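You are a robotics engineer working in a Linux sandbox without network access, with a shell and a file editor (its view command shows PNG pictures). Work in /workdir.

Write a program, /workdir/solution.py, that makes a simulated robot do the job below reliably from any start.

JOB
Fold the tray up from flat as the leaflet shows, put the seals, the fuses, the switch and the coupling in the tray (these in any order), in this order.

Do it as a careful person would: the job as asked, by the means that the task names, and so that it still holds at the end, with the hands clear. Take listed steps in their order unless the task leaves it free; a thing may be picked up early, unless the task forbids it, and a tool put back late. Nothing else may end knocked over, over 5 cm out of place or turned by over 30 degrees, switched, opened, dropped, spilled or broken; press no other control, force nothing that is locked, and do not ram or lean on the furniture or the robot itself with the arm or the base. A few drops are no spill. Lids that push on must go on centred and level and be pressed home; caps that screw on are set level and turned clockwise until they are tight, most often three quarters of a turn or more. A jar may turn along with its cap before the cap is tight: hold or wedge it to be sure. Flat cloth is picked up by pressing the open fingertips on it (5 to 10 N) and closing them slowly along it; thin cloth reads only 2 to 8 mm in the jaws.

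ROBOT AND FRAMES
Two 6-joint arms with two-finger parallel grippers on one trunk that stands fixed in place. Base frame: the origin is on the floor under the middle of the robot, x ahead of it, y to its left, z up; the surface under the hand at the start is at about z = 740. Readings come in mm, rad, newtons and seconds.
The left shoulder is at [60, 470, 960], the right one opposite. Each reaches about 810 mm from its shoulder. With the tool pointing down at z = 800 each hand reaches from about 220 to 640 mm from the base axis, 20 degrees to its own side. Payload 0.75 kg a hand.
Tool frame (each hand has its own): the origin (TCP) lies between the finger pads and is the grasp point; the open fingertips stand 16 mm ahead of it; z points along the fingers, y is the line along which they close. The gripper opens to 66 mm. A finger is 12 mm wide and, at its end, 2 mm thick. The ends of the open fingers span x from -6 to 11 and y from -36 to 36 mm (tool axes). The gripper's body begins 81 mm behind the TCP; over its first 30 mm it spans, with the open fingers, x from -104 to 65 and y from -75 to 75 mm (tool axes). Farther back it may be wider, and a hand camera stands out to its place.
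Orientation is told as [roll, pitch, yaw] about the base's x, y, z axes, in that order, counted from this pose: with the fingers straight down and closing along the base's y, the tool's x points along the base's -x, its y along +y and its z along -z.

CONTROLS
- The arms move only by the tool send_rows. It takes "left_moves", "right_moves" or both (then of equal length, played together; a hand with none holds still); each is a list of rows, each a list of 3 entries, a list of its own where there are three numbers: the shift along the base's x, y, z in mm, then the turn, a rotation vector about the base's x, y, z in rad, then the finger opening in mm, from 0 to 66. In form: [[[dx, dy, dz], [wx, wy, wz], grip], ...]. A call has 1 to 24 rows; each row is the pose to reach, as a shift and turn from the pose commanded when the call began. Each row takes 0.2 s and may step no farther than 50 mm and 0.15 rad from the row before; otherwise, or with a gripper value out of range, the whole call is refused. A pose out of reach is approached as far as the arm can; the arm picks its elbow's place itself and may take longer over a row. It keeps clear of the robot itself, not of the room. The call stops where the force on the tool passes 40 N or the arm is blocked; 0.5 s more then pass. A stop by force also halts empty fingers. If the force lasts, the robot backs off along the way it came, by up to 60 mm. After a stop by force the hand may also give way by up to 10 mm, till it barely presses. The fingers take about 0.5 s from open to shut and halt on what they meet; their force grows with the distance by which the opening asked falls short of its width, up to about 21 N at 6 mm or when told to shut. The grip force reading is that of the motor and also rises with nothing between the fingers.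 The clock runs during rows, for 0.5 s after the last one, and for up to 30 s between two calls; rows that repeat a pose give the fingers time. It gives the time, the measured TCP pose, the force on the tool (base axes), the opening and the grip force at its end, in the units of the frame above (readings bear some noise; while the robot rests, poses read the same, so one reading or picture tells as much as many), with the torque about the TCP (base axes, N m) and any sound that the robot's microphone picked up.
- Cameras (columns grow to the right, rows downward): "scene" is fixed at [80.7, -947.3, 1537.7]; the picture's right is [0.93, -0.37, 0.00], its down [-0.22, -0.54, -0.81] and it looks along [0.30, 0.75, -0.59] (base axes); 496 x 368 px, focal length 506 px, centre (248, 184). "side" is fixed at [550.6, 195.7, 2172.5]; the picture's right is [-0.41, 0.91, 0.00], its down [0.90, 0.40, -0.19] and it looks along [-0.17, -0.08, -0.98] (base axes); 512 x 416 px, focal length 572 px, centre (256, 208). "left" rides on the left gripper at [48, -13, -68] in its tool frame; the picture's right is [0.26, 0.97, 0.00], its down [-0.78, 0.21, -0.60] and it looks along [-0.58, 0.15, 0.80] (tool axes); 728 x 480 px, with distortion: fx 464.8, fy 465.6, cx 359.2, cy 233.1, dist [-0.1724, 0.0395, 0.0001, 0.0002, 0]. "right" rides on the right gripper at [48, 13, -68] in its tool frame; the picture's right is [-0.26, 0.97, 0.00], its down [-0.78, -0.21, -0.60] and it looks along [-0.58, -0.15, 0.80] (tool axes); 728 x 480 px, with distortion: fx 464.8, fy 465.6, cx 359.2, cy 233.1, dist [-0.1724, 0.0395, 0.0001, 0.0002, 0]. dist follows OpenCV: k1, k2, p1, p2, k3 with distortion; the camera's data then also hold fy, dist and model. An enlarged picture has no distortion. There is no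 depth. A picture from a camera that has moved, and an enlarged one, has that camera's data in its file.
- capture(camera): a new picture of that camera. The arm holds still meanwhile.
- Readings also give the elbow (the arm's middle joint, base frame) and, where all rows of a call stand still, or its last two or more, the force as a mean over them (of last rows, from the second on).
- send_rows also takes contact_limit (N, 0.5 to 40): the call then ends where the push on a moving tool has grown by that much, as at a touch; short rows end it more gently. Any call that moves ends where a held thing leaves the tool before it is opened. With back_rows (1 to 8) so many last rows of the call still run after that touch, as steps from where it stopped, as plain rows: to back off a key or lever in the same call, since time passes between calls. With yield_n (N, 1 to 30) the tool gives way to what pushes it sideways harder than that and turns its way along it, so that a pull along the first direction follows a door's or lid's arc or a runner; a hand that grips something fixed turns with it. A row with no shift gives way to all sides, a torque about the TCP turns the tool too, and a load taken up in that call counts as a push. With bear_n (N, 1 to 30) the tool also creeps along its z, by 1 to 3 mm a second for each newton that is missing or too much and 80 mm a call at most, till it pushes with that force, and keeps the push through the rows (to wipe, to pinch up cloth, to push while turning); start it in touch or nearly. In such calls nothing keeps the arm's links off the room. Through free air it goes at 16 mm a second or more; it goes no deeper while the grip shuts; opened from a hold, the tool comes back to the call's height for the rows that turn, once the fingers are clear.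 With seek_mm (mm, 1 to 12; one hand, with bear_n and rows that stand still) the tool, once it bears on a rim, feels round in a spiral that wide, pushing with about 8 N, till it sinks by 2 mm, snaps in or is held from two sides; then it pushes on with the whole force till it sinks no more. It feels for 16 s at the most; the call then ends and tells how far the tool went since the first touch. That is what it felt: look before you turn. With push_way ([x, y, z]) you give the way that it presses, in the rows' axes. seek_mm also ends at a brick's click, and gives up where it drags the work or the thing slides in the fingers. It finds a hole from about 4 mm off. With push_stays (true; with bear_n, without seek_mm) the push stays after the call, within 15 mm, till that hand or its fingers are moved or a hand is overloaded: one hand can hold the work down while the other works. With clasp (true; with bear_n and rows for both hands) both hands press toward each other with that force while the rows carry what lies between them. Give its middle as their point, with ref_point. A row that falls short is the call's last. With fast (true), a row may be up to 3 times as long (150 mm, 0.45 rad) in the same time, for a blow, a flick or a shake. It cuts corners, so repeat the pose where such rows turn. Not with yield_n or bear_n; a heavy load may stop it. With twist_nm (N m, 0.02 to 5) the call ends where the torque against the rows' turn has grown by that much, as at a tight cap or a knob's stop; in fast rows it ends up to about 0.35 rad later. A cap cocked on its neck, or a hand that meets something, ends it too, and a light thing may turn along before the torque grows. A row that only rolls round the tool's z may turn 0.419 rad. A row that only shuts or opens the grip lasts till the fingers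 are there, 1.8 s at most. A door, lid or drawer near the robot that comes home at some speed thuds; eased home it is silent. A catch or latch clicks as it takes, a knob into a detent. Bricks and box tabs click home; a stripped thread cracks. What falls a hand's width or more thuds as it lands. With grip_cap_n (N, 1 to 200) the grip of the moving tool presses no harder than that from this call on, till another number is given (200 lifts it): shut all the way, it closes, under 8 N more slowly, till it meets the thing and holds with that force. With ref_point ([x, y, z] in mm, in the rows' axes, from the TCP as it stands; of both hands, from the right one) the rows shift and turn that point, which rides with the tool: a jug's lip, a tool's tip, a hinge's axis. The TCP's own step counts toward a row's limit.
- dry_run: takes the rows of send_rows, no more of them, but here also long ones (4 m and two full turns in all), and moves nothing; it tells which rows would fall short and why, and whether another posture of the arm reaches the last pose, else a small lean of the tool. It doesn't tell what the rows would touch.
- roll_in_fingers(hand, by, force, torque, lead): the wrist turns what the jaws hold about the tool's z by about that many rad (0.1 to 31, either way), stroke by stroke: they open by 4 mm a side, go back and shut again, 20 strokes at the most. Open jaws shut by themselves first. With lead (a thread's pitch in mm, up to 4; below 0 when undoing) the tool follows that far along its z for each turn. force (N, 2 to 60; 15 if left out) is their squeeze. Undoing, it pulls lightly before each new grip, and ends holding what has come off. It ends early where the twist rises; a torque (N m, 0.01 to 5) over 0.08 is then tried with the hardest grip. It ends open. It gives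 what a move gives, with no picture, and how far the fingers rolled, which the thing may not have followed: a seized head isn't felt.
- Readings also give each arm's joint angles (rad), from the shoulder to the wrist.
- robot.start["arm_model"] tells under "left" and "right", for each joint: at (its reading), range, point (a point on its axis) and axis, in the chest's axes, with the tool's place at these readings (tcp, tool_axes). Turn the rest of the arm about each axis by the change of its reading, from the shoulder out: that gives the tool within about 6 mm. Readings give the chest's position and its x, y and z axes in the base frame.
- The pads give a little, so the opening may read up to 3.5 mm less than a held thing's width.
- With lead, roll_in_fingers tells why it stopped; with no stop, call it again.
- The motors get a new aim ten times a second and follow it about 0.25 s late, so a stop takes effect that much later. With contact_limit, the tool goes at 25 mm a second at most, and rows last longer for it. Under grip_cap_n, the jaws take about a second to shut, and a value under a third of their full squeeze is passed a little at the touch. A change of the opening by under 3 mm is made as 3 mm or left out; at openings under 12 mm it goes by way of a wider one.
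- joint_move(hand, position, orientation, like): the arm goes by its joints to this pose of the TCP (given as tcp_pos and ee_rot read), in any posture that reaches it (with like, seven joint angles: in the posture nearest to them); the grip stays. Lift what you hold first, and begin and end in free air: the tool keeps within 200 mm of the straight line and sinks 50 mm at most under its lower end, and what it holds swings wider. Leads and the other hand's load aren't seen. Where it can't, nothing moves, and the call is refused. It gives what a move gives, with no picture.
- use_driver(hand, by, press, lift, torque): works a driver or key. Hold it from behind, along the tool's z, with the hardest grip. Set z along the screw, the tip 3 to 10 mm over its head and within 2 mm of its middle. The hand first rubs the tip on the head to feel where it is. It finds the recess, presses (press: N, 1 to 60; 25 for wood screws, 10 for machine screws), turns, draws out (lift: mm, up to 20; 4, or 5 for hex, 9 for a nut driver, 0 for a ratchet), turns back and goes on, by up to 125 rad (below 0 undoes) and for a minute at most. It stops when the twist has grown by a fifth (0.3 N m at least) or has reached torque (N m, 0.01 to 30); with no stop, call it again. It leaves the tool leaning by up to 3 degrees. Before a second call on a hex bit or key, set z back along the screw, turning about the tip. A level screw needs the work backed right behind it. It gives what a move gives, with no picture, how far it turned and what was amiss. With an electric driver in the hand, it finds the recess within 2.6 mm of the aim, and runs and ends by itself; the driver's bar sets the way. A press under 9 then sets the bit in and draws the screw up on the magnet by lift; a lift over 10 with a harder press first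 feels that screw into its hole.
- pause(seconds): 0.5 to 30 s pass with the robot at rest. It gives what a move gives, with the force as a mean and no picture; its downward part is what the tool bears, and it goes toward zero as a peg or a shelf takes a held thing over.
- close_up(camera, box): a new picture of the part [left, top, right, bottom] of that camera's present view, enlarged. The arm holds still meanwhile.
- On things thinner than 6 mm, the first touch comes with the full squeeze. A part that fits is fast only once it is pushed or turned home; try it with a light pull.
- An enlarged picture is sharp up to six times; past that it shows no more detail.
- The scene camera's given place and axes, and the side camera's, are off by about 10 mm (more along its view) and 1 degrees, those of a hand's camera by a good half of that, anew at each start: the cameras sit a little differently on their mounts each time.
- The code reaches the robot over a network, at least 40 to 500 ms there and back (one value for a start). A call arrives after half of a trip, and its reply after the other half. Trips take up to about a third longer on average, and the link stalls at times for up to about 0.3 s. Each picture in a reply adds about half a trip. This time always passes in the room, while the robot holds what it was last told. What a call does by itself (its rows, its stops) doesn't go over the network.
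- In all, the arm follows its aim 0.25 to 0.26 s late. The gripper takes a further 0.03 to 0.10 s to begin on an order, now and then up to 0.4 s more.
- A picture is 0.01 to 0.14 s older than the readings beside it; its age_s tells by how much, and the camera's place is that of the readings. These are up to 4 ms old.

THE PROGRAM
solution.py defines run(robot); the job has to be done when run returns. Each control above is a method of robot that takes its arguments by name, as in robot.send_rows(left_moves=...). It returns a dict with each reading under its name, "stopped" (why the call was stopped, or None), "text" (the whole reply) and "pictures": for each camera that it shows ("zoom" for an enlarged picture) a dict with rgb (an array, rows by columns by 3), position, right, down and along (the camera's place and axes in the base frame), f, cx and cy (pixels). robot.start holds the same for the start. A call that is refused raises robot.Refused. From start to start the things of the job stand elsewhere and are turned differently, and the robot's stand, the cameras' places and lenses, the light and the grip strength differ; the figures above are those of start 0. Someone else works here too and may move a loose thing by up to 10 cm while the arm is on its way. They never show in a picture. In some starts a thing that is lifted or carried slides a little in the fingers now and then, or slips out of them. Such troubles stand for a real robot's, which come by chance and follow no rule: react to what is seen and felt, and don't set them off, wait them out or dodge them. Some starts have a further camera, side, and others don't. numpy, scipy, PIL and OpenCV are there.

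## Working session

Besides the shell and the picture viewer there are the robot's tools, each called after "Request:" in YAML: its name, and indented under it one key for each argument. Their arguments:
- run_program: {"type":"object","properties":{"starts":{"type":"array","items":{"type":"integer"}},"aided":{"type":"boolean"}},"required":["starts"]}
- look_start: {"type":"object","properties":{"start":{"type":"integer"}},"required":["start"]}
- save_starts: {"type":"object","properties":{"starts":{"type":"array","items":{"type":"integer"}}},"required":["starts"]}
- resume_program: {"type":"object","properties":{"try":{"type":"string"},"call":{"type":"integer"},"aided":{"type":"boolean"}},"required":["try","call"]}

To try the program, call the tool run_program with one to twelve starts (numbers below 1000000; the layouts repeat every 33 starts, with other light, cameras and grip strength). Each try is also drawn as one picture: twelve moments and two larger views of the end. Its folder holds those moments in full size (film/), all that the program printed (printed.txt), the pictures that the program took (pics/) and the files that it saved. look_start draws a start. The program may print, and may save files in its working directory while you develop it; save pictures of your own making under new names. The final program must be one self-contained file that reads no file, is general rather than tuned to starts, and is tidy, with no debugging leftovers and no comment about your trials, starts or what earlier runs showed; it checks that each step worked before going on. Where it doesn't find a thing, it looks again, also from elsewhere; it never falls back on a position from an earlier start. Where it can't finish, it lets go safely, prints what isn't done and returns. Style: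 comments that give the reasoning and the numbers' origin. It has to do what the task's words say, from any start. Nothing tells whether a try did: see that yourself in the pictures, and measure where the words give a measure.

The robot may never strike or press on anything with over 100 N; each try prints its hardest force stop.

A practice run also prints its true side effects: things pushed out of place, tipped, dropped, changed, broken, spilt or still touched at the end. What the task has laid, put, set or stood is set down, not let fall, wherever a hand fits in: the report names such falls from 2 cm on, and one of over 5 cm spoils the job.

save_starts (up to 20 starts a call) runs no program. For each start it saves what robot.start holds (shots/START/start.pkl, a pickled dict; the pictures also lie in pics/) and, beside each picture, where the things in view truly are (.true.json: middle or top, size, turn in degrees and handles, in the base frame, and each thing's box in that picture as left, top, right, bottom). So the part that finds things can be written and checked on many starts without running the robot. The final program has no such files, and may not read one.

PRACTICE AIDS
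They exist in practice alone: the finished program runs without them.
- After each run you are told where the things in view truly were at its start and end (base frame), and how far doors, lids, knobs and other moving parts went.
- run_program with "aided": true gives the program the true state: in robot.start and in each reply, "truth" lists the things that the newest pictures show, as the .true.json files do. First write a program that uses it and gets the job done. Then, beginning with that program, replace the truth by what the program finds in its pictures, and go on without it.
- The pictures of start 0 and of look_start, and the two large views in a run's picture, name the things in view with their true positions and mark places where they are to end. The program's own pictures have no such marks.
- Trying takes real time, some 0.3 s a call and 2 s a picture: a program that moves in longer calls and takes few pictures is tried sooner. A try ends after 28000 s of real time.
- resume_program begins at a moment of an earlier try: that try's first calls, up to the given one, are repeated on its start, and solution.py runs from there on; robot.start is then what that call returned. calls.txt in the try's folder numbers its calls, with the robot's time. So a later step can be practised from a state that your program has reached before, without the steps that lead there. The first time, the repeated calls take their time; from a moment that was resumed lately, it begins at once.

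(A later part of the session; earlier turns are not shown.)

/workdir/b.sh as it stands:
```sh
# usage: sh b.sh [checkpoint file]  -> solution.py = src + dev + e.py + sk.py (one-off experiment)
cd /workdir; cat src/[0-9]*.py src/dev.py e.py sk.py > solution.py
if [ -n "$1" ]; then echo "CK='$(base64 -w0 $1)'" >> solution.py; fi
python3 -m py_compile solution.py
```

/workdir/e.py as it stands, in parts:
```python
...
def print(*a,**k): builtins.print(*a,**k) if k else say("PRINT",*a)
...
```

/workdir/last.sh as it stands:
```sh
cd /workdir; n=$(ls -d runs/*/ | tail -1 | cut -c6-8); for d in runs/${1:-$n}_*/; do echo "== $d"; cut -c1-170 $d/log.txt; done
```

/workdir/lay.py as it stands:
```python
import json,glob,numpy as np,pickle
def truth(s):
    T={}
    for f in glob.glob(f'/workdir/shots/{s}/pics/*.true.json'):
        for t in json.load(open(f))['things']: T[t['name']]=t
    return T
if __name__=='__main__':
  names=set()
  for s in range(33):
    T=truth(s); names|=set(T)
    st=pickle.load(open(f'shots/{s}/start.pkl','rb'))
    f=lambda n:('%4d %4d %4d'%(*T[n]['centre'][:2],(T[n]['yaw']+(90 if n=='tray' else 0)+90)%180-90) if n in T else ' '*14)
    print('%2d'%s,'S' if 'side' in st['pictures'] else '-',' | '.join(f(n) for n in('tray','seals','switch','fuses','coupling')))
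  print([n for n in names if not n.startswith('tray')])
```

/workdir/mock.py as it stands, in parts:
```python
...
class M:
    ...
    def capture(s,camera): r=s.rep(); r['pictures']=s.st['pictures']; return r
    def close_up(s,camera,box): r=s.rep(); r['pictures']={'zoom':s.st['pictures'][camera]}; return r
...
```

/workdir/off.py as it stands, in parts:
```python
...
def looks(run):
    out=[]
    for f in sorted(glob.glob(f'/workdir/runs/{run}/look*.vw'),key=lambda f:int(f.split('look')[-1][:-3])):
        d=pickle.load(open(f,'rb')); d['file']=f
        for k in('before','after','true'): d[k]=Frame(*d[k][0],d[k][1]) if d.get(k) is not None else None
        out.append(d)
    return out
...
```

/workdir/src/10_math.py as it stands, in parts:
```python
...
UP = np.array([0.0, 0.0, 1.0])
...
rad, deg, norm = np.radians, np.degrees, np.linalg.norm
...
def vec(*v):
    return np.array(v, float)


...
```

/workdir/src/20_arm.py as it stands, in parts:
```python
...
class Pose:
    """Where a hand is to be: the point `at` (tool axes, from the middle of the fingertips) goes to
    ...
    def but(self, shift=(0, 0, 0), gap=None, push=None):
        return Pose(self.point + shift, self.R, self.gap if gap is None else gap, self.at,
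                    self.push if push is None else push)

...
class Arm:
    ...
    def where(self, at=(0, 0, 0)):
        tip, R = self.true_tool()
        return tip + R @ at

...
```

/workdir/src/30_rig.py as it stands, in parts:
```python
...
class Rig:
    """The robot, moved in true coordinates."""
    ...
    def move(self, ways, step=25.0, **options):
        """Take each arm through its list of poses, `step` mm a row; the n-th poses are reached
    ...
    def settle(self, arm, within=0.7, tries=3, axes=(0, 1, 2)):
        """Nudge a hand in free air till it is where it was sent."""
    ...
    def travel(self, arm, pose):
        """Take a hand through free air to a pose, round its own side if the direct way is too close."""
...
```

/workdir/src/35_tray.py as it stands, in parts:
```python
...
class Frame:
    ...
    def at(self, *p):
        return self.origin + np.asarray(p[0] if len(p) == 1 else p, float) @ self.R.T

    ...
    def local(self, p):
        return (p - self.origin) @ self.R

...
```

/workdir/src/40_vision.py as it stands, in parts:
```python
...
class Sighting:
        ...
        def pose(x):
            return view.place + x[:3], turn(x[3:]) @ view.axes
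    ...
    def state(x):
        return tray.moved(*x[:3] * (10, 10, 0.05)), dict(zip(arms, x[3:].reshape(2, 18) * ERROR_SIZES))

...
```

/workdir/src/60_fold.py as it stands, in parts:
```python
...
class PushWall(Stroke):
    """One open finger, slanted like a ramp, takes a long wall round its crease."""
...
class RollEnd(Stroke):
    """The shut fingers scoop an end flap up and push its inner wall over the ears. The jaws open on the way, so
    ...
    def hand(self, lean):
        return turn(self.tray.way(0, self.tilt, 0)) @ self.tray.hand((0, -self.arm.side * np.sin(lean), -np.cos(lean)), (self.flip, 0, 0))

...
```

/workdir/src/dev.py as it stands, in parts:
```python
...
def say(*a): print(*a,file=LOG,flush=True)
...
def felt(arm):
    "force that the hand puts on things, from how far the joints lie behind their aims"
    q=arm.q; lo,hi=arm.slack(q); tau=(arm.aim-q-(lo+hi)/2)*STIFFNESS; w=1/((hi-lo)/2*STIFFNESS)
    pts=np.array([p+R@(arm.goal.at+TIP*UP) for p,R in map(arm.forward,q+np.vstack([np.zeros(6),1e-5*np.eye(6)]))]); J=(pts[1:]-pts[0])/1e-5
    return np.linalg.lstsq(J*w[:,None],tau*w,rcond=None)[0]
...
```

Request:
resume_program:
  try: "054_start64"
  call: 113
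  aided: true

```text
start 64: the program ran to its end; ended at 340 s after 39 calls; force stops 0; side effects: none; picture: runs/059_start64/film.png
truly, at the start (base frame, mm): tray middle [467.0, -146.0, 741.0], turned -62.0 degrees; seals middle [455.0, 216.0, 751.0], turned 142.0 degrees; tray inside top [470.0, -145.0, 743.0], turned -62.0 degrees; fuses middle [512.0, -468.0, 750.0], turned -54.0 degrees; switch middle [341.0, 193.0, 752.0], turned -96.0 degrees; coupling middle [305.0, -204.0, 755.0], turned 137.0 degrees; tray front wall middle [385.0, -191.0, 741.0], turned to 0.0 degrees (shut 90.0, open 0.0); tray left inner wall middle [374.0, 25.0, 741.0], turned to 0.0 degrees (shut 90.0, open 0.0); tray right front ear middle [450.0, -308.0, 741.0], turned to 0.0 degrees (shut 90.0, open 0.0); tray left wall top middle [388.0, -1.0, 741.0], turned to 0.0 degrees (shut 90.0, open 0.0); tray left front ear middle [322.0, -72.0, 741.0], turned to 0.0 degrees (shut 90.0, open 0.0); tray left outer wall middle [403.0, -28.0, 741.0], turned to 0.0 degrees (shut 90.0, open 0.0); tray right outer wall middle [531.0, -265.0, 741.0], turned to 0.0 degrees (shut 90.0, open 0.0); tray right wall top middle [545.0, -292.0, 741.0], turned to 0.0 degrees (shut 90.0, open 0.0); tray right inner wall middle [559.0, -317.0, 741.0], turned to 0.0 degrees (shut 90.0, open 0.0); tray left back ear middle [484.0, 16.0, 741.0], turned to 0.0 degrees (shut 90.0, open 0.0)
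truly, at the end (base frame, mm): tray middle [419.0, -2.0, 741.0], turned -90.0 degrees; seals middle [504.0, 391.0, 751.0], turned -180.0 degrees; tray inside top [423.0, -2.0, 743.0], turned -90.0 degrees; fuses middle [512.0, -468.0, 750.0], turned -54.0 degrees; switch middle [293.0, 344.0, 752.0], turned 179.0 degrees; coupling middle [295.0, -287.0, 755.0], turned 137.0 degrees; tray right inner wall middle [421.0, -196.0, 746.0], turned to 0.0 degrees (shut 90.0, open 0.0); tray left inner wall middle [417.0, 192.0, 743.0], turned to 0.0 degrees (shut 90.0, open 0.0); tray right front ear middle [328.0, -137.0, 748.0], turned to 12.5 degrees (shut 90.0, open 0.0); tray right wall top middle [420.0, -167.0, 744.0], turned to 0.1 degrees (shut 90.0, open 0.0); tray left wall top middle [418.0, 163.0, 742.0], turned to 0.1 degrees (shut 90.0, open 0.0); tray left front ear middle [326.0, 132.0, 742.0], turned to 0.7 degrees (shut 90.0, open 0.0); tray right outer wall middle [420.0, -137.0, 743.0], turned to 2.7 degrees (shut 90.0, open 0.0); tray left outer wall middle [418.0, 133.0, 742.0], turned to 0.8 degrees (shut 90.0, open 0.0); tray left back ear middle [508.0, 133.0, 750.0], turned to 0.0 degrees (shut 90.0, open 0.0); tray right back ear middle [510.0, -136.0, 750.0], turned to 0.0 degrees (shut 90.0, open 0.0)
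truly, parts that move: tray front wall turns from 90 (shut) to 0 (open) degrees: 0 at the start, -0.2 to 4.5 on the way, 0 at the end; tray left inner wall turns from 90 (shut) to 0 (open) degrees: 0 at the start, 0 to 0 on the way, 0 at the end; tray right front ear turns from 90 (shut) to 0 (open) degrees: 0 at the start, 0 to 12.5 on the way, 12.5 at the end; tray left wall top turns from 90 (shut) to 0 (open) degrees: 0 at the start, 0 to 0.1 on the way, 0.1 at the end; tray left front ear turns from 90 (shut) to 0 (open) degrees: 0 at the start, 0 to 0.7 on the way, 0.7 at the end; tray left outer wall turns from 90 (shut) to 0 (open) degrees: 0 at the start, 0 to 3.3 on the way, 0.8 at the end; tray right outer wall turns from 90 (shut) to 0 (open) degrees: 0 at the start, 0 to 3.7 on the way, 2.7 at the end; tray right wall top turns from 90 (shut) to 0 (open) degrees: 0 at the start, 0 to 0.1 on the way, 0.1 at the end
```

```bash
cd /workdir; sh last.sh
```

```text
== runs/059_start64/
113 lift a long wall r 6
    touch 1.0, at 0.2
  gap 45.1 rfe=6.5 @[[415.0, -4.0, 742.0]]
   force call 129 30 35
    along 0.97 stayed 0.44
    411 0 0 w+=20 | 0.98 
undone ['fold the tray', 'put the switch in the tray', 'put the seals in the tray', 'put the fuses in the tray', 'put the coupling in the tray'] calls 152 t 340 real 110
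```

```bash
cd /workdir; ls runs/054_start61/*.pk | tr '\n' ' '; cat > sk.py <<'E'
def setup(job):
    job.UNTIL=1
    c0=Rig.call
    def call(rig,control,**k):
        r=c0(rig,control,**k)
        if job.tray is not None and control=='send_rows':
            say(rig.robot.n,*['%s F%s at%s'%(a.name[0],job.tray.R.T@vec(*r[a.name+'_wrist_force']),job.tray.local(a.where(a.goal.at))) for a in rig.arms])
        return r
    Rig.call=call
    w0=PushWall.work
    def work(s,rig,hold):
        say('push',s.arm.name,s.side,s.y,'hold',job.tray.local(hold.pose.point),job.tray.R.T@hold.pose.R[:,2]); w0(s,rig,hold)
    PushWall.work=work
E
sh b.sh runs/054_start61/ck164.pk
```

```text
runs/054_start61/ck119.pk runs/054_start61/ck138.pk runs/054_start61/ck164.pk runs/054_start61/ck184.pk runs/054_start61/ck205.pk runs/054_start61/ck234.pk runs/054_start61/ck259.pk runs/054_start61/ck291.pk runs/054_start61/ck321.pk runs/054_start61/ck346.pk runs/054_start61/ck370.pk runs/054_start61/ck399.pk runs/054_start61/ck41.pk runs/054_start61/ck424.pk runs/054_start61/ck446.pk runs/054_start61/ck467.pk runs/054_start61/ck486.pk runs/054_start61/ck505.pk runs/054_start61/ck75.pk runs/054_start61/ck93.pk 
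```

Request:
resume_program:
  try: "054_start61"
  call: 164
  aided: false

```text
start 61: the program ran to its end; ended at 495 s after 23 calls; force stops 0; side effects: none; picture: runs/060_start61/film.png
truly, at the start (base frame, mm): tray middle [336.0, 2.0, 741.0], turned -93.0 degrees; seals middle [235.0, 368.0, 751.0], turned 68.0 degrees; tray inside top [340.0, 1.0, 743.0], turned -93.0 degrees; fuses middle [249.0, -272.0, 750.0], turned 147.0 degrees; switch middle [467.0, 201.0, 752.0], turned -29.0 degrees; coupling middle [213.0, -202.0, 755.0], turned -114.0 degrees; tray right outer wall middle [328.0, -133.0, 741.0], turned to 0.0 degrees (shut 90.0, open 0.0); tray right wall top middle [326.0, -163.0, 741.0], turned to 0.0 degrees (shut 90.0, open 0.0); tray right inner wall middle [325.0, -192.0, 741.0], turned to 0.0 degrees (shut 90.0, open 0.0); tray right back ear middle [420.0, -138.0, 741.0], turned to 0.0 degrees (shut 90.0, open 0.0); tray right front ear middle [237.0, -127.0, 741.0], turned to 0.0 degrees (shut 90.0, open 0.0); tray back wall middle [429.0, -4.0, 741.0], turned to 0.0 degrees (shut 90.0, open 0.0); tray front wall middle [243.0, 7.0, 741.0], turned to 0.0 degrees (shut 90.0, open 0.0); tray left inner wall middle [347.0, 195.0, 741.0], turned to 0.0 degrees (shut 90.0, open 0.0); tray left wall top middle [345.0, 166.0, 741.0], turned to 0.0 degrees (shut 90.0, open 0.0); tray left outer wall middle [344.0, 136.0, 741.0], turned to 0.0 degrees (shut 90.0, open 0.0)
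truly, at the end (base frame, mm): tray middle [377.0, 6.0, 741.0], turned -88.0 degrees; seals middle [235.0, 368.0, 751.0], turned 68.0 degrees; tray inside top [381.0, 6.0, 743.0], turned -88.0 degrees; fuses middle [249.0, -272.0, 750.0], turned 147.0 degrees; switch middle [519.0, 382.0, 752.0], turned 1.0 degrees; coupling middle [213.0, -202.0, 755.0], turned -114.0 degrees; tray left inner wall middle [371.0, 200.0, 742.0], turned to -0.0 degrees (shut 90.0, open 0.0); tray right inner wall middle [384.0, -188.0, 742.0], turned to -0.0 degrees (shut 90.0, open 0.0); tray left wall top middle [372.0, 171.0, 742.0], turned to 0.6 degrees (shut 90.0, open 0.0); tray left front ear middle [288.0, 131.0, 766.0], turned to -37.8 degrees (shut 90.0, open 0.0); tray right front ear middle [297.0, -125.0, 766.0], turned to -37.9 degrees (shut 90.0, open 0.0); tray right wall top middle [383.0, -159.0, 742.0], turned to 0.0 degrees (shut 90.0, open 0.0); tray left outer wall middle [373.0, 141.0, 742.0], turned to 0.0 degrees (shut 90.0, open 0.0); tray right outer wall middle [382.0, -129.0, 742.0], turned to 0.2 degrees (shut 90.0, open 0.0); tray left back ear middle [445.0, 143.0, 766.0], turned to -6.8 degrees (shut 90.0, open 0.0); tray right back ear middle [456.0, -125.0, 766.0], turned to -10.5 degrees (shut 90.0, open 0.0)
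truly, parts that move: tray right outer wall turns from 90 (shut) to 0 (open) degrees: 0 at the start, 0 to 2.7 on the way, 0.2 at the end; tray right wall top turns from 90 (shut) to 0 (open) degrees: 0 at the start, 0 to 0 on the way, 0 at the end; tray right inner wall turns from 90 (shut) to 0 (open) degrees: 0 at the start, 0 to 0 on the way, -0 at the end; tray right back ear turns from 90 (shut) to 0 (open) degrees: 0 at the start, -25.4 to 0.1 on the way, -10.5 at the end; tray right front ear turns from 90 (shut) to 0 (open) degrees: 0 at the start, -77.3 to 0.7 on the way, -37.9 at the end; tray back wall turns from 90 (shut) to 0 (open) degrees: 0 at the start, -0.9 to 145.4 on the way, 84.6 at the end; tray front wall turns from 90 (shut) to 0 (open) degrees: 0 at the start, 0 to 160.8 on the way, 88.4 at the end; tray left inner wall turns from 90 (shut) to 0 (open) degrees: 0 at the start, 0 to 0 on the way, -0 at the end
```

```bash
cd /workdir; sh last.sh
```

```text
== runs/060_start61/
164 stand a long wall up l 4
push left 1 92 hold [-12. -10.   3.] [-0.   0.2 -1. ]
165 l F[ 7.6 -3.9 -1.3] at[-72.8 331.  168.6] r F[-10.3 -10.8   0. ] at[  -1.3 -119.4  132.4]
166 l F[ 5.8 -3.9 -1.9] at[-73.  331.2 168.7] r F[ -9.9 -14.7   1.2] at[-15.4 -11.1  86.3]
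167 l F[ 5.3 -3.2 -2. ] at[-72.9 331.3 168.8] r F[3.3 4.1 3.4] at[-12.9 -10.6   9.9]
168 l F[ 5.5 -3.2 -1.7] at[-73.  331.3 168.9] r F[-0.7 -0.7 25.9] at[-13.  -11.2   2.8]
169 l F[-17.7  13.8   0.3] at[97.3 88.8 89.6] r F[ 0.3  0.3 26.2] at[-13.  -11.1   2.8]
170 l F[ 4.4 -1.3  5. ] at[124.2  92.2  20.8] r F[-0.   0.2 26.6] at[-13.  -11.1   2.8]
171 l F[ 20.8 -14.3  -6.2] at[78.  93.8 54.7] r F[-0.2  0.3 26.4] at[-13.2 -11.1   2.8]
172 l F[ 6.5 -0.7  8.8] at[41.3 93.2 31.2] r F[-1.2 -0.3 24.5] at[-15.1 -10.1   3.2]
173 l F[11.5 -2.6 15.8] at[36.  92.4 24.5] r F[-3.  -1.9 28.1] at[-15.  -10.1   3.2]
174 l F[ 7.6  1.1 20.1] at[37.7 91.1 21.9] r F[-3.3 -1.5 26.8] at[-14.9 -10.2   3.1]
175 l F[-5.5  9.6 22.4] at[41.4 89.2 18.6] r F[-2.2 -2.1 26.8] at[-14.9 -10.1   3.1]
176 l F[-5.8  9.4 25.1] at[46.5 87.4 15.3] r F[-2.6 -1.7 28.1] at[-14.9 -10.2   3.1]
177 l F[-13.8  10.1   2.5] at[84.6 94.4 39.5] r F[-2.7 -1.3 28.2] at[-15.  -10.1   3.2]
178 l F[-0.9  0.3 -6.2] at[85.1 95.  99.6] r F[-3.3 -1.8 27. ] at[-15.  -10.1   3.2]
179 l F[ 1.3 -1.4 -6.8] at[ 85.4  95.1 101.1] r F[ 0.8  0.4 -6.8] at[-12.5  -9.    9.8]
180 l F[ 1.2 -1.2 -6.5] at[ 85.9  94.6 102.1] r F[-2.7 -2.5 -7.5] at[-11.8 -11.8  86.1]
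181 l F[10.3 -6.8  0.7] at[-81.8 308.2 169.4] r F[ 1.1  0.5 -6.4] at[-10.6 -11.4  89.2]
182 l F[ 6.9 -5.3 -1.3] at[-71.9 331.6 169.1] r F[10.4  8.1 -2.6] at[ -20.8 -233.4  161.7]
183 l F[ 6.1 -4.8 -2.1] at[-72.  331.9 169.2] r F[11.6  6.9 -0.6] at[ -69.1 -329.5  169. ]
184 l F[-10.2  10.   -3.9] at[  0.2 219.7 230. ] r F[-10.6  -9.4  -5.1] at[  -0.5 -218.7  228.1]
187 l F[10. -6.  0.] at[-70.4 329.4 169.7] r F[10.5  6.4  0. ] at[ -68.6 -330.9  169.8]
    378 2 1 w+=84 e++=-8 e+-=-11 | 0.97 err -2.7 2.0 2.3 w+ true 19 e++ true 12 e+- true 0
undone ['fold the tray', 'put the switch in the tray', 'put the seals in the tray', 'put the fuses in the tray', 'put the coupling in the tray'] calls 187 t 495 real 82
```

```bash
cd /workdir; cat > solution.py <<'E'
def run(robot):
    for c in ('left','right'):
        r=robot.capture(camera=c)
    print([(v['name'],v.get('now')) for v in r['truth'] if 'now' in v],file=open('log.txt','a'))
    import numpy as np
    for c in ('scene','side'):
        try:
            p=robot.capture(camera=c)['pictures'][c]; d=np.array([410,60,770])-p['position']; z=d@p['along']
            u,v=p['cx']+p['f']*(d@p['right'])/z,p['cy']+p['f']*(d@p['down'])/z
            robot.close_up(camera=c,box=[int(u-56),int(v-40),int(u+56),int(v+40)])
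        except Exception as e: print(c,e,file=open('log.txt','a'))
E
```

```text
(no output)
```

Request:
resume_program:
  try: "060_start61"
  call: 176
  aided: true

```text
start 61: the program ran to its end; ended at 470 s after 6 calls; force stops 0; side effects: spares is still touched; spares back is still touched; picture: runs/061_start61/film.png
truly, at the start (base frame, mm): tray middle [336.0, 2.0, 741.0], turned -93.0 degrees; seals middle [235.0, 368.0, 751.0], turned 68.0 degrees; tray inside top [340.0, 1.0, 743.0], turned -93.0 degrees; fuses middle [249.0, -272.0, 750.0], turned 147.0 degrees; switch middle [467.0, 201.0, 752.0], turned -29.0 degrees; coupling middle [213.0, -202.0, 755.0], turned -114.0 degrees; tray right outer wall middle [328.0, -133.0, 741.0], turned to 0.0 degrees (shut 90.0, open 0.0); tray right wall top middle [326.0, -163.0, 741.0], turned to 0.0 degrees (shut 90.0, open 0.0); tray right inner wall middle [325.0, -192.0, 741.0], turned to 0.0 degrees (shut 90.0, open 0.0); tray right back ear middle [420.0, -138.0, 741.0], turned to 0.0 degrees (shut 90.0, open 0.0); tray right front ear middle [237.0, -127.0, 741.0], turned to 0.0 degrees (shut 90.0, open 0.0); tray back wall middle [429.0, -4.0, 741.0], turned to 0.0 degrees (shut 90.0, open 0.0); tray front wall middle [243.0, 7.0, 741.0], turned to 0.0 degrees (shut 90.0, open 0.0); tray left inner wall middle [347.0, 195.0, 741.0], turned to 0.0 degrees (shut 90.0, open 0.0); tray left wall top middle [345.0, 166.0, 741.0], turned to 0.0 degrees (shut 90.0, open 0.0); tray left outer wall middle [344.0, 136.0, 741.0], turned to 0.0 degrees (shut 90.0, open 0.0)
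truly, at the end (base frame, mm): tray middle [377.0, 6.0, 741.0], turned -88.0 degrees; seals middle [235.0, 368.0, 751.0], turned 68.0 degrees; tray inside top [381.0, 6.0, 743.0], turned -88.0 degrees; fuses middle [249.0, -272.0, 750.0], turned 147.0 degrees; switch middle [519.0, 382.0, 752.0], turned 1.0 degrees; coupling middle [213.0, -202.0, 755.0], turned -114.0 degrees; tray left back ear middle [426.0, 139.0, 766.0], turned to -25.6 degrees (shut 90.0, open 0.0); tray front wall middle [310.0, 4.0, 768.0], turned to 88.4 degrees (shut 90.0, open 0.0); tray left outer wall middle [373.0, 141.0, 741.0], turned to 0.0 degrees (shut 90.0, open 0.0); tray back wall middle [422.0, 7.0, 757.0], turned to 145.1 degrees (shut 90.0, open 0.0); tray left wall top middle [372.0, 171.0, 742.0], turned to 0.6 degrees (shut 90.0, open 0.0); tray left inner wall middle [371.0, 200.0, 742.0], turned to -0.0 degrees (shut 90.0, open 0.0); tray left front ear middle [288.0, 131.0, 766.0], turned to -37.8 degrees (shut 90.0, open 0.0); tray right outer wall middle [382.0, -129.0, 742.0], turned to 0.2 degrees (shut 90.0, open 0.0); tray right front ear middle [296.0, -125.0, 766.0], turned to -37.9 degrees (shut 90.0, open 0.0); tray right back ear middle [435.0, -124.0, 766.0], turned to -25.4 degrees (shut 90.0, open 0.0)
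truly, parts that move: tray right outer wall turns from 90 (shut) to 0 (open) degrees: 0 at the start, 0 to 0.9 on the way, 0.2 at the end; tray right wall top turns from 90 (shut) to 0 (open) degrees: 0 at the start, 0 to 0 on the way, 0 at the end; tray right inner wall turns from 90 (shut) to 0 (open) degrees: 0 at the start, 0 to 0 on the way, -0 at the end; tray right back ear turns from 90 (shut) to 0 (open) degrees: 0 at the start, -25.4 to 0.1 on the way, -25.4 at the end; tray right front ear turns from 90 (shut) to 0 (open) degrees: 0 at the start, -37.9 to 0 on the way, -37.9 at the end; tray back wall turns from 90 (shut) to 0 (open) degrees: 0 at the start, 0 to 145.4 on the way, 145.1 at the end; tray front wall turns from 90 (shut) to 0 (open) degrees: 0 at the start, 0 to 88.6 on the way, 88.4 at the end; tray left inner wall turns from 90 (shut) to 0 (open) degrees: 0 at the start, 0 to 0 on the way, -0 at the end
```

```bash
cd /workdir; cat runs/061_start61/log.txt; ls runs/061_start61/pics/*.png | tail -7; python3 - <<'E'
import cv2,numpy as np,glob
fs=sorted(glob.glob('runs/061_start61/pics/*.png'))
fs=[[f for f in fs if 'left' in f][-1],[f for f in fs if 'right' in f][-1]]+[f for f in fs if 'zoom' in f][-2:]
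t=[cv2.resize(cv2.imread(f),(640,422)) for f in fs]
while len(t)<4: t.append(t[0]*0)
cv2.imwrite('my/a.png',np.vstack([np.hstack(t[:2]),np.hstack(t[2:4])])); print('ok')
E
```

```text
[('tray left back ear', -25.6), ('tray front wall', 88.4), ('tray left outer wall', 0.0), ('tray back wall', 145.1), ('tray left wall top', 0.6), ('tray left inner wall', -0.0), ('tray left front ear', -37.8), ('tray right outer wall', 0.2), ('tray right front ear', -37.9), ('tray right back ear', -25.4)]
runs/061_start61/pics/219_left.png
runs/061_start61/pics/220_right.png
runs/061_start61/pics/221_scene.png
runs/061_start61/pics/222_zoom.png
runs/061_start61/pics/223_side.png
runs/061_start61/pics/224_zoom.png
ok
```

View /workdir/my/a.png

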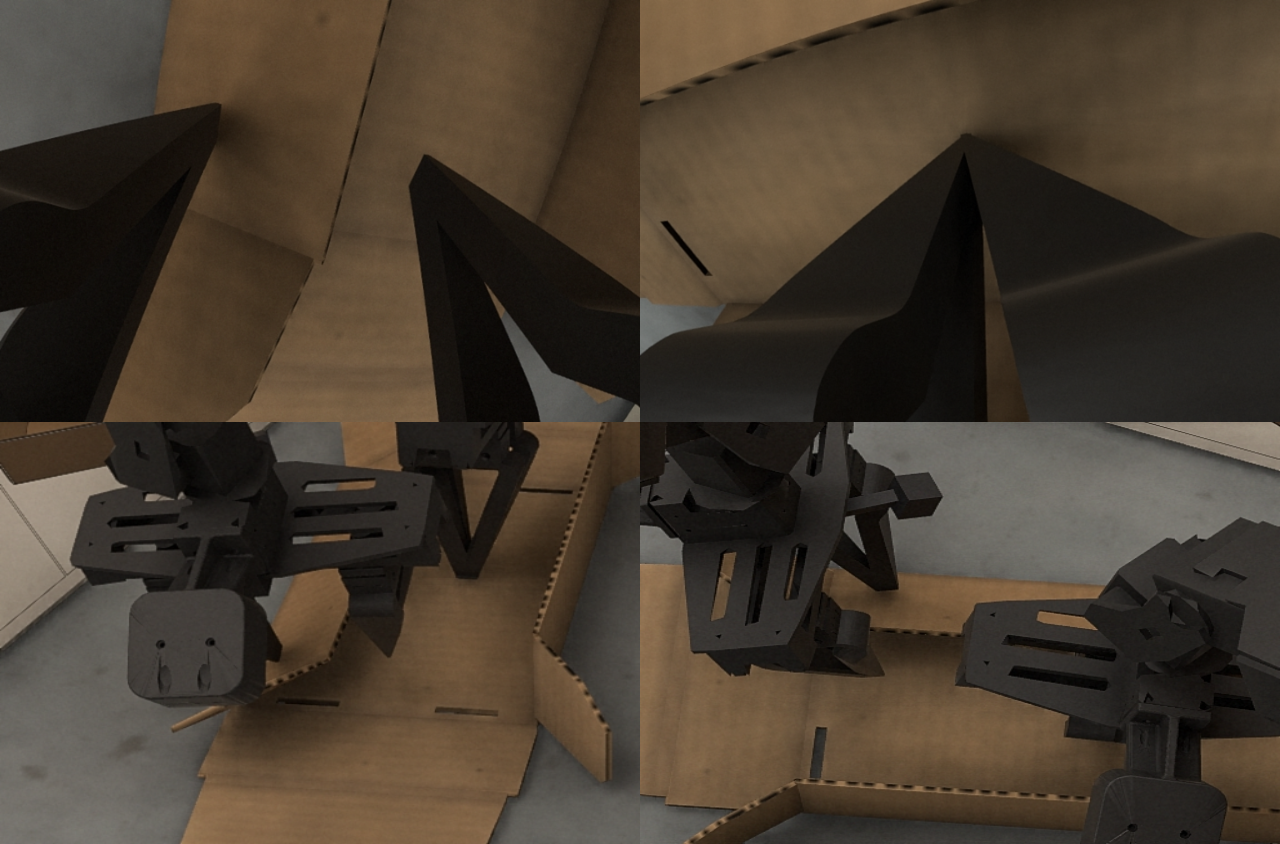

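```bash
cd /workdir; python3 - <<'E'
from off import *
for run in ('054_start53','054_start61'):
    for d in looks(run):
        n=int(d['file'].split('look')[-1][:-3])
        if 280<n<455: print(run,n,state(d['true']))
E
sed -n 322,346p runs/054_start53/calls.txt | tr '\n' ';'; cat runs/053_start1/log.txt | grep -i -A3 "roll" | cut -c1-150
```

```text
054_start53 295 398.7 4.6 2.5 w+=80 e++=80 e+-=80 w-=81 e-+=81 e--=81
054_start53 322 390.7 4.7 2.5 w+=82 o+=15 e++=80 e+-=80 w-=86 e-+=81 e--=81
054_start53 347 387.7 8.7 2.5 w+=84 o+=90 t+=73 i+=106 e++=90 e+-=80 w-=84 e-+=90 e--=81
054_start53 373 386.7 8.7 2.5 w+=84 o+=90 t+=77 i+=102 e++=90 e+-=80 w-=84 e-+=90 e--=81
054_start53 398 387.8 9.7 1.5 w+=87 o+=90 t+=78 i+=101 e++=90 e+-=80 w-=87 e-+=90 e--=81
054_start53 427 386.7 6.7 1.5 w+=88 o+=90 t+=78 i+=101 e++=90 e+-=80 w-=89 o-=14 e-+=90 e--=80
054_start53 449 385.7 6.7 1.5 w+=89 o+=90 t+=78 i+=101 e++=90 e+-=90 w-=89 o-=90 t-=80 i-=100 e-+=90 e--=90
054_start61 291 352.7 -8.8 8.1 w+=84 e++=82 e+-=80 w-=84 e-+=81 e--=-38
054_start61 321 352.7 -9.8 8.1 w+=84 e++=82 e+-=80 w-=82 e-+=81 e--=82
054_start61 346 345.7 -8.7 8.1 w+=85 o+=15 e++=81 e+-=80 w-=88 e-+=81 e--=82
054_start61 370 342.7 -7.7 8.1 w+=87 o+=90 t+=79 i+=100 e++=90 e+-=80 w-=87 e-+=90 e--=82
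054_start61 399 339.7 -8.6 8.1 w+=88 o+=90 t+=79 i+=100 e++=90 e+-=79 w-=89 o-=14 e-+=90 e--=81
054_start61 424 337.6 -13.6 8.1 w+=88 o+=90 t+=79 i+=100 e++=90 e+-=90 w-=88 o-=90 t-=74 i-=104 e-+=90 e--=90
054_start61 446 337.6 -13.6 8.1 w+=89 o+=90 t+=79 i+=100 e++=90 e+-=90 w-=89 o-=90 t-=80 i-=99 e-+=90 e--=90
322 787.8 s send_rows;323 793.5 s send_rows;324 795.4 s send_rows;325 796.9 s send_rows;326 800.7 s send_rows;327 803.4 s send_rows;328 808.9 s send_rows;329 810.0 s send_rows;330 815.2 s send_rows;331 816.6 s send_rows;332 818.1 s send_rows;333 819.5 s send_rows;334 820.5 s send_rows;335 822.0 s send_rows;336 824.0 s send_rows;337 826.0 s send_rows;338 827.5 s send_rows;339 829.0 s send_rows;340 830.3 s send_rows;341 832.2 s send_rows;342 836.2 s send_rows;343 839.5 s send_rows;344 842.5 s send_rows;345 842.7 s capture;346 843.0 s capture;398 t=917 roll an end wall over the ears left 8
   !! call 412 heard: click, click
     387.4 2.9 0.1 w+=87 o+=90 t+=79 i+=100 e++=90 e+-=79 w-=87 e-+=90 e--=81 clicks 2
420 t=968 lift an end wall left -9
--
447 t=1026 roll an end wall over the ears right 6
   !! call 461 heard: click, click
     384.4 -0.1 0.1 w+=89 o+=90 t+=79 i+=100 e++=90 e+-=90 w-=89 o-=90 t-=79 i-=100 e-+=90 e--=90 clicks 2
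469 move switch [525.8 319.6 740. ] to [384.5  -7.1 743. ]
```

```bash
cd /workdir; cat > sk.py <<'E'
def ends(rig,arm):
    r=rig.robot.close_up(camera=arm.name,box=[150,0,578,282]); T={t['name']:t for t in r['truth']}; n='tray '+arm.name
    return ' '.join('%.1f'%T[n+k]['now'] if n+k in T else '?' for k in(' outer wall',' wall top',' inner wall',' back ear',' front ear'))+' %s'%T.get('tray',{}).get('centre')
def setup(job):
    job.UNTIL=1
    p0=RollEnd.pinch
    def pinch(s,lean,height):
        rig=job.rig; say('  before %.0f'%deg(lean),'h %.1f'%height,job.tray.local(s.arm.where()),'gap',s.arm.gap,'F',job.tray.R.T@felt(s.arm),ends(rig,s.arm)); return p0(s,lean,height)
    RollEnd.pinch=pinch
E
sh b.sh runs/054_start53/ck347.pk
```

```text
(no output)
```

Request:
resume_program:
  try: "054_start53"
  call: 347
  aided: true

```text
start 53: the program ran to its end; ended at 904 s after 32 calls; force stops 0; side effects: none; picture: runs/062_start53/film.png
truly, at the start (base frame, mm): tray middle [378.0, -35.0, 741.0], turned -125.0 degrees; seals middle [376.0, 270.0, 751.0], turned -26.0 degrees; tray inside top [381.0, -38.0, 743.0], turned -125.0 degrees; fuses middle [510.0, -322.0, 750.0], turned -165.0 degrees; switch middle [509.0, 271.0, 752.0], turned 18.0 degrees; coupling middle [301.0, -320.0, 755.0], turned 30.0 degrees; tray right back ear middle [376.0, -198.0, 741.0], turned to 0.0 degrees (shut 90.0, open 0.0); tray right wall top middle [283.0, -170.0, 741.0], turned to 0.0 degrees (shut 90.0, open 0.0); tray right outer wall middle [300.0, -146.0, 741.0], turned to 0.0 degrees (shut 90.0, open 0.0); tray left front ear middle [380.0, 128.0, 741.0], turned to 0.0 degrees (shut 90.0, open 0.0); tray right inner wall middle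 [266.0, -194.0, 741.0], turned to 0.0 degrees (shut 90.0, open 0.0); tray front wall middle [302.0, 18.0, 741.0], turned to 0.0 degrees (shut 90.0, open 0.0); tray back wall middle [454.0, -89.0, 741.0], turned to 0.0 degrees (shut 90.0, open 0.0); tray left outer wall middle [456.0, 75.0, 741.0], turned to 0.0 degrees (shut 90.0, open 0.0); tray left wall top middle [473.0, 100.0, 741.0], turned to 0.0 degrees (shut 90.0, open 0.0); tray right front ear middle [226.0, -92.0, 741.0], turned to 0.0 degrees (shut 90.0, open 0.0)
truly, at the end (base frame, mm): tray middle [386.0, 12.0, 741.0], turned -87.0 degrees; seals middle [283.0, 362.0, 751.0], turned 0.0 degrees; tray inside top [390.0, 12.0, 743.0], turned -87.0 degrees; fuses middle [510.0, -322.0, 750.0], turned -165.0 degrees; switch middle [509.0, 271.0, 752.0], turned 18.0 degrees; coupling middle [301.0, -320.0, 755.0], turned 30.0 degrees; tray right inner wall middle [395.0, -182.0, 742.0], turned to -0.0 degrees (shut 90.0, open 0.0); tray left wall top middle [381.0, 117.0, 795.0], turned to 76.7 degrees (shut 90.0, open 0.0); tray right wall top middle [393.0, -153.0, 742.0], turned to 0.0 degrees (shut 90.0, open 0.0); tray left front ear middle [342.0, 115.0, 770.0], turned to 89.5 degrees (shut 90.0, open 0.0); tray left outer wall middle [381.0, 120.0, 768.0], turned to 89.6 degrees (shut 90.0, open 0.0); tray left inner wall middle [381.0, 113.0, 770.0], turned to 102.3 degrees (shut 90.0, open 0.0); tray right front ear middle [351.0, -100.0, 770.0], turned to 80.7 degrees (shut 90.0, open 0.0); tray right outer wall middle [392.0, -123.0, 742.0], turned to 0.1 degrees (shut 90.0, open 0.0); tray left back ear middle [421.0, 119.0, 770.0], turned to 89.5 degrees (shut 90.0, open 0.0); tray right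 back ear middle [431.0, -97.0, 770.0], turned to 79.8 degrees (shut 90.0, open 0.0)
truly, parts that move: tray right back ear turns from 90 (shut) to 0 (open) degrees: 0 at the start, -65.6 to 151.1 on the way, 79.8 at the end; tray right wall top turns from 90 (shut) to 0 (open) degrees: 0 at the start, 0 to 0.1 on the way, 0 at the end; tray right outer wall turns from 90 (shut) to 0 (open) degrees: 0 at the start, 0 to 3.5 on the way, 0.1 at the end; tray left front ear turns from 90 (shut) to 0 (open) degrees: 0 at the start, -76.5 to 151.9 on the way, 89.5 at the end; tray right inner wall turns from 90 (shut) to 0 (open) degrees: 0 at the start, 0 to 0 on the way, -0 at the end; tray front wall turns from 90 (shut) to 0 (open) degrees: 0 at the start, -0.3 to 160.7 on the way, 84.2 at the end; tray back wall turns from 90 (shut) to 0 (open) degrees: 0 at the start, 0 to 157.1 on the way, 84.2 at the end; tray left outer wall turns from 90 (shut) to 0 (open) degrees: 0 at the start, 0 to 91.1 on the way, 89.6 at the end
```

```bash
cd /workdir; sh last.sh
```

```text
== runs/062_start53/
347 roll an end wall over the ears l 8
  before 0 h 14.0 [ -5.6 104.9  14. ] gap 8.6 F [  1.3  -2.  -11.2] 89.8 73.8 106.5 89.6 89.6 [386.0, 12.0, 741.0]
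  before 4 h 14.0 [ -5.5 104.9  14. ] gap 8.6 F [  2.7  -3.3 -18.2] 90.0 73.8 106.5 89.6 89.6 [386.0, 12.0, 741.0]
  before 8 h 14.0 [ -5.4 104.8  13.9] gap 9.0 F [-0.2  1.5  0.2] 90.5 74.7 105.6 90.0 90.0 [386.0, 12.0, 741.0]
  before 12 h 14.0 [ -5.2 105.3  13.5] gap 9.9 F [ 0.2  1.  -5. ] 90.5 75.9 104.4 90.0 90.0 [386.0, 12.0, 741.0]
  before 16 h 14.0 [ -5.3 106.6  13.1] gap 12.8 F [-0.6  1.7  3.3] 90.5 76.6 103.7 90.1 90.1 [386.0, 12.0, 741.0]
  before 20 h 14.0 [ -5.3 108.   12.7] gap 16.0 F [ 1.8 -1.  -3.2] 90.5 77.3 103.0 90.1 90.1 [386.0, 12.0, 741.0]
    387 10 2 t+=79 i+=100 | 0.96 err 0.2 0.0 -0.3 e-- true 81
undone ['fold the tray', 'put the switch in the tray', 'put the seals in the tray', 'put the fuses in the tray', 'put the coupling in the tray'] calls 379 t 904 real 79
```

```bash
cd /workdir; cat > sk.py <<'E'
def ends(rig,arm):
    r=rig.robot.close_up(camera=arm.name,box=[100,0,628,348]); T={t['name']:t for t in r['truth']}; n='tray '+arm.name
    return ' '.join('%.1f'%T[n+k]['now'] if n+k in T else '?' for k in(' outer wall',' wall top',' inner wall',' back ear',' front ear'))+' %s'%T.get('tray',{}).get('centre')
def setup(job):
    job.UNTIL=1
    def work(s,rig,hold):
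        arm=s.arm; top=Pose(s.tray.at(0,104.5*arm.side,57.5),s.hand(0),0,(4,0,0))
        rig.travel(arm,top.but(50*UP)); rig.move({arm:top.but(8*UP)}); rig.settle(arm,.8); rig.move({arm:top},3)
        for f in (0,3,6,9,12,15,18):
            rig.move({arm:top.but(push=-f*UP)},3); say(f,job.tray.local(arm.where(top.at)),'F',job.tray.R.T@felt(arm),'%.0f'%arm.force,ends(rig,arm))
        rig.move({arm:[top,top.but(8*UP)]},3); rig.move({arm:top.but(50*UP)}); say(ends(rig,arm)); raise Stop
    RollEnd.work=work
E
sh b.sh runs/054_start53/ck347.pk
```

```text
(no output)
```

Request:
resume_program:
  try: "054_start53"
  call: 347
  aided: true

```text
start 53: the program ran to its end; ended at 871 s after 23 calls; force stops 0; side effects: none; picture: runs/063_start53/film.png
truly, at the start (base frame, mm): tray middle [378.0, -35.0, 741.0], turned -125.0 degrees; seals middle [376.0, 270.0, 751.0], turned -26.0 degrees; tray inside top [381.0, -38.0, 743.0], turned -125.0 degrees; fuses middle [510.0, -322.0, 750.0], turned -165.0 degrees; switch middle [509.0, 271.0, 752.0], turned 18.0 degrees; coupling middle [301.0, -320.0, 755.0], turned 30.0 degrees; tray right back ear middle [376.0, -198.0, 741.0], turned to 0.0 degrees (shut 90.0, open 0.0); tray right wall top middle [283.0, -170.0, 741.0], turned to 0.0 degrees (shut 90.0, open 0.0); tray right outer wall middle [300.0, -146.0, 741.0], turned to 0.0 degrees (shut 90.0, open 0.0); tray left front ear middle [380.0, 128.0, 741.0], turned to 0.0 degrees (shut 90.0, open 0.0); tray right inner wall middle [266.0, -194.0, 741.0], turned to 0.0 degrees (shut 90.0, open 0.0); tray front wall middle [302.0, 18.0, 741.0], turned to 0.0 degrees (shut 90.0, open 0.0); tray back wall middle [454.0, -89.0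, 741.0], turned to 0.0 degrees (shut 90.0, open 0.0); tray left outer wall middle [456.0, 75.0, 741.0], turned to 0.0 degrees (shut 90.0, open 0.0); tray left wall top middle [473.0, 100.0, 741.0], turned to 0.0 degrees (shut 90.0, open 0.0); tray right front ear middle [226.0, -92.0, 741.0], turned to 0.0 degrees (shut 90.0, open 0.0)
truly, at the end (base frame, mm): tray middle [387.0, 11.0, 741.0], turned -87.0 degrees; seals middle [283.0, 362.0, 751.0], turned 0.0 degrees; tray inside top [391.0, 12.0, 743.0], turned -87.0 degrees; fuses middle [510.0, -322.0, 750.0], turned -165.0 degrees; switch middle [509.0, 271.0, 752.0], turned 18.0 degrees; coupling middle [301.0, -320.0, 755.0], turned 30.0 degrees; tray left wall top middle [382.0, 117.0, 795.0], turned to 86.4 degrees (shut 90.0, open 0.0); tray left inner wall middle [382.0, 113.0, 769.0], turned to 92.8 degrees (shut 90.0, open 0.0); tray left outer wall middle [382.0, 120.0, 768.0], turned to 89.4 degrees (shut 90.0, open 0.0); tray left front ear middle [344.0, 115.0, 768.0], turned to 89.6 degrees (shut 90.0, open 0.0); tray left back ear middle [419.0, 118.0, 768.0], turned to 89.6 degrees (shut 90.0, open 0.0); tray front wall middle [319.0, 8.0, 768.0], turned to 87.9 degrees (shut 90.0, open 0.0); tray back wall middle [454.0, 15.0, 768.0], turned to 88.0 degrees (shut 90.0, open 0.0); tray right front ear middle [354.0, -100.0, 768.0], turned to 80.8 degrees (shut 90.0, open 0.0); tray right back ear middle [430.0, -97.0, 768.0], turned to 79.8 degrees (shut 90.0, open 0.0); tray right inner wall middle [396.0, -183.0, 742.0], turned to -0.0 degrees (shut 90.0, open 0.0)
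truly, parts that move: tray right back ear turns from 90 (shut) to 0 (open) degrees: 0 at the start, 0 to 79.8 on the way, 79.8 at the end; tray right wall top turns from 90 (shut) to 0 (open) degrees: 0 at the start, 0 to 0 on the way, 0 at the end; tray right outer wall turns from 90 (shut) to 0 (open) degrees: 0 at the start, 0 to 0.1 on the way, 0.1 at the end; tray left front ear turns from 90 (shut) to 0 (open) degrees: 0 at the start, 0 to 90 on the way, 89.6 at the end; tray right inner wall turns from 90 (shut) to 0 (open) degrees: 0 at the start, 0 to 0 on the way, -0 at the end; tray front wall turns from 90 (shut) to 0 (open) degrees: 0 at the start, 0 to 87.9 on the way, 87.9 at the end; tray back wall turns from 90 (shut) to 0 (open) degrees: 0 at the start, 0 to 88 on the way, 88 at the end; tray left outer wall turns from 90 (shut) to 0 (open) degrees: 0 at the start, 0 to 90.5 on the way, 89.4 at the end
```

```bash
cd /workdir; sh last.sh
```

```text
== runs/063_start53/
347 roll an end wall over the ears l 8
0 [ -0.3 103.4  57.9] F [  2.   -2.9 -15.1] 8 89.7 73.8 105.2 89.6 89.6 [387.0, 11.0, 741.0]
3 [ -0.3 103.1  57.2] F [  0.4  -1.  -14.4] 14 89.6 80.2 98.9 89.6 89.6 [387.0, 11.0, 741.0]
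   !! call 358 heard: click, click
6 [ -0.3 102.9  57.1] F [ -0.4  -0.1 -15.8] 13 90.1 80.3 98.8 89.7 89.7 [387.0, 11.0, 741.0]
9 [ -0.3 103.   57.1] F [ -0.5  -0.1 -18.6] 19 89.9 80.3 98.8 89.6 89.6 [387.0, 11.0, 742.0]
12 [ -0.2 102.6  57.1] F [ -1.1   1.  -19.8] 23 90.5 80.9 98.3 90.0 90.0 [387.0, 11.0, 741.0]
15 [ -0.1 102.6  57.1] F [ -1.1   1.  -23. ] 24 90.5 82.9 96.3 90.0 90.0 [387.0, 11.0, 741.0]
18 [ -0.1 102.7  56.9] F [ -1.6   1.4 -24.8] 24 90.4 85.4 93.8 89.9 89.9 [387.0, 11.0, 742.0]
89.4 86.4 92.8 89.6 89.6 [387.0, 11.0, 741.0]
undone ['fold the tray', 'put the switch in the tray', 'put the seals in the tray', 'put the fuses in the tray', 'put the coupling in the tray'] calls 370 t 870 real 31
```

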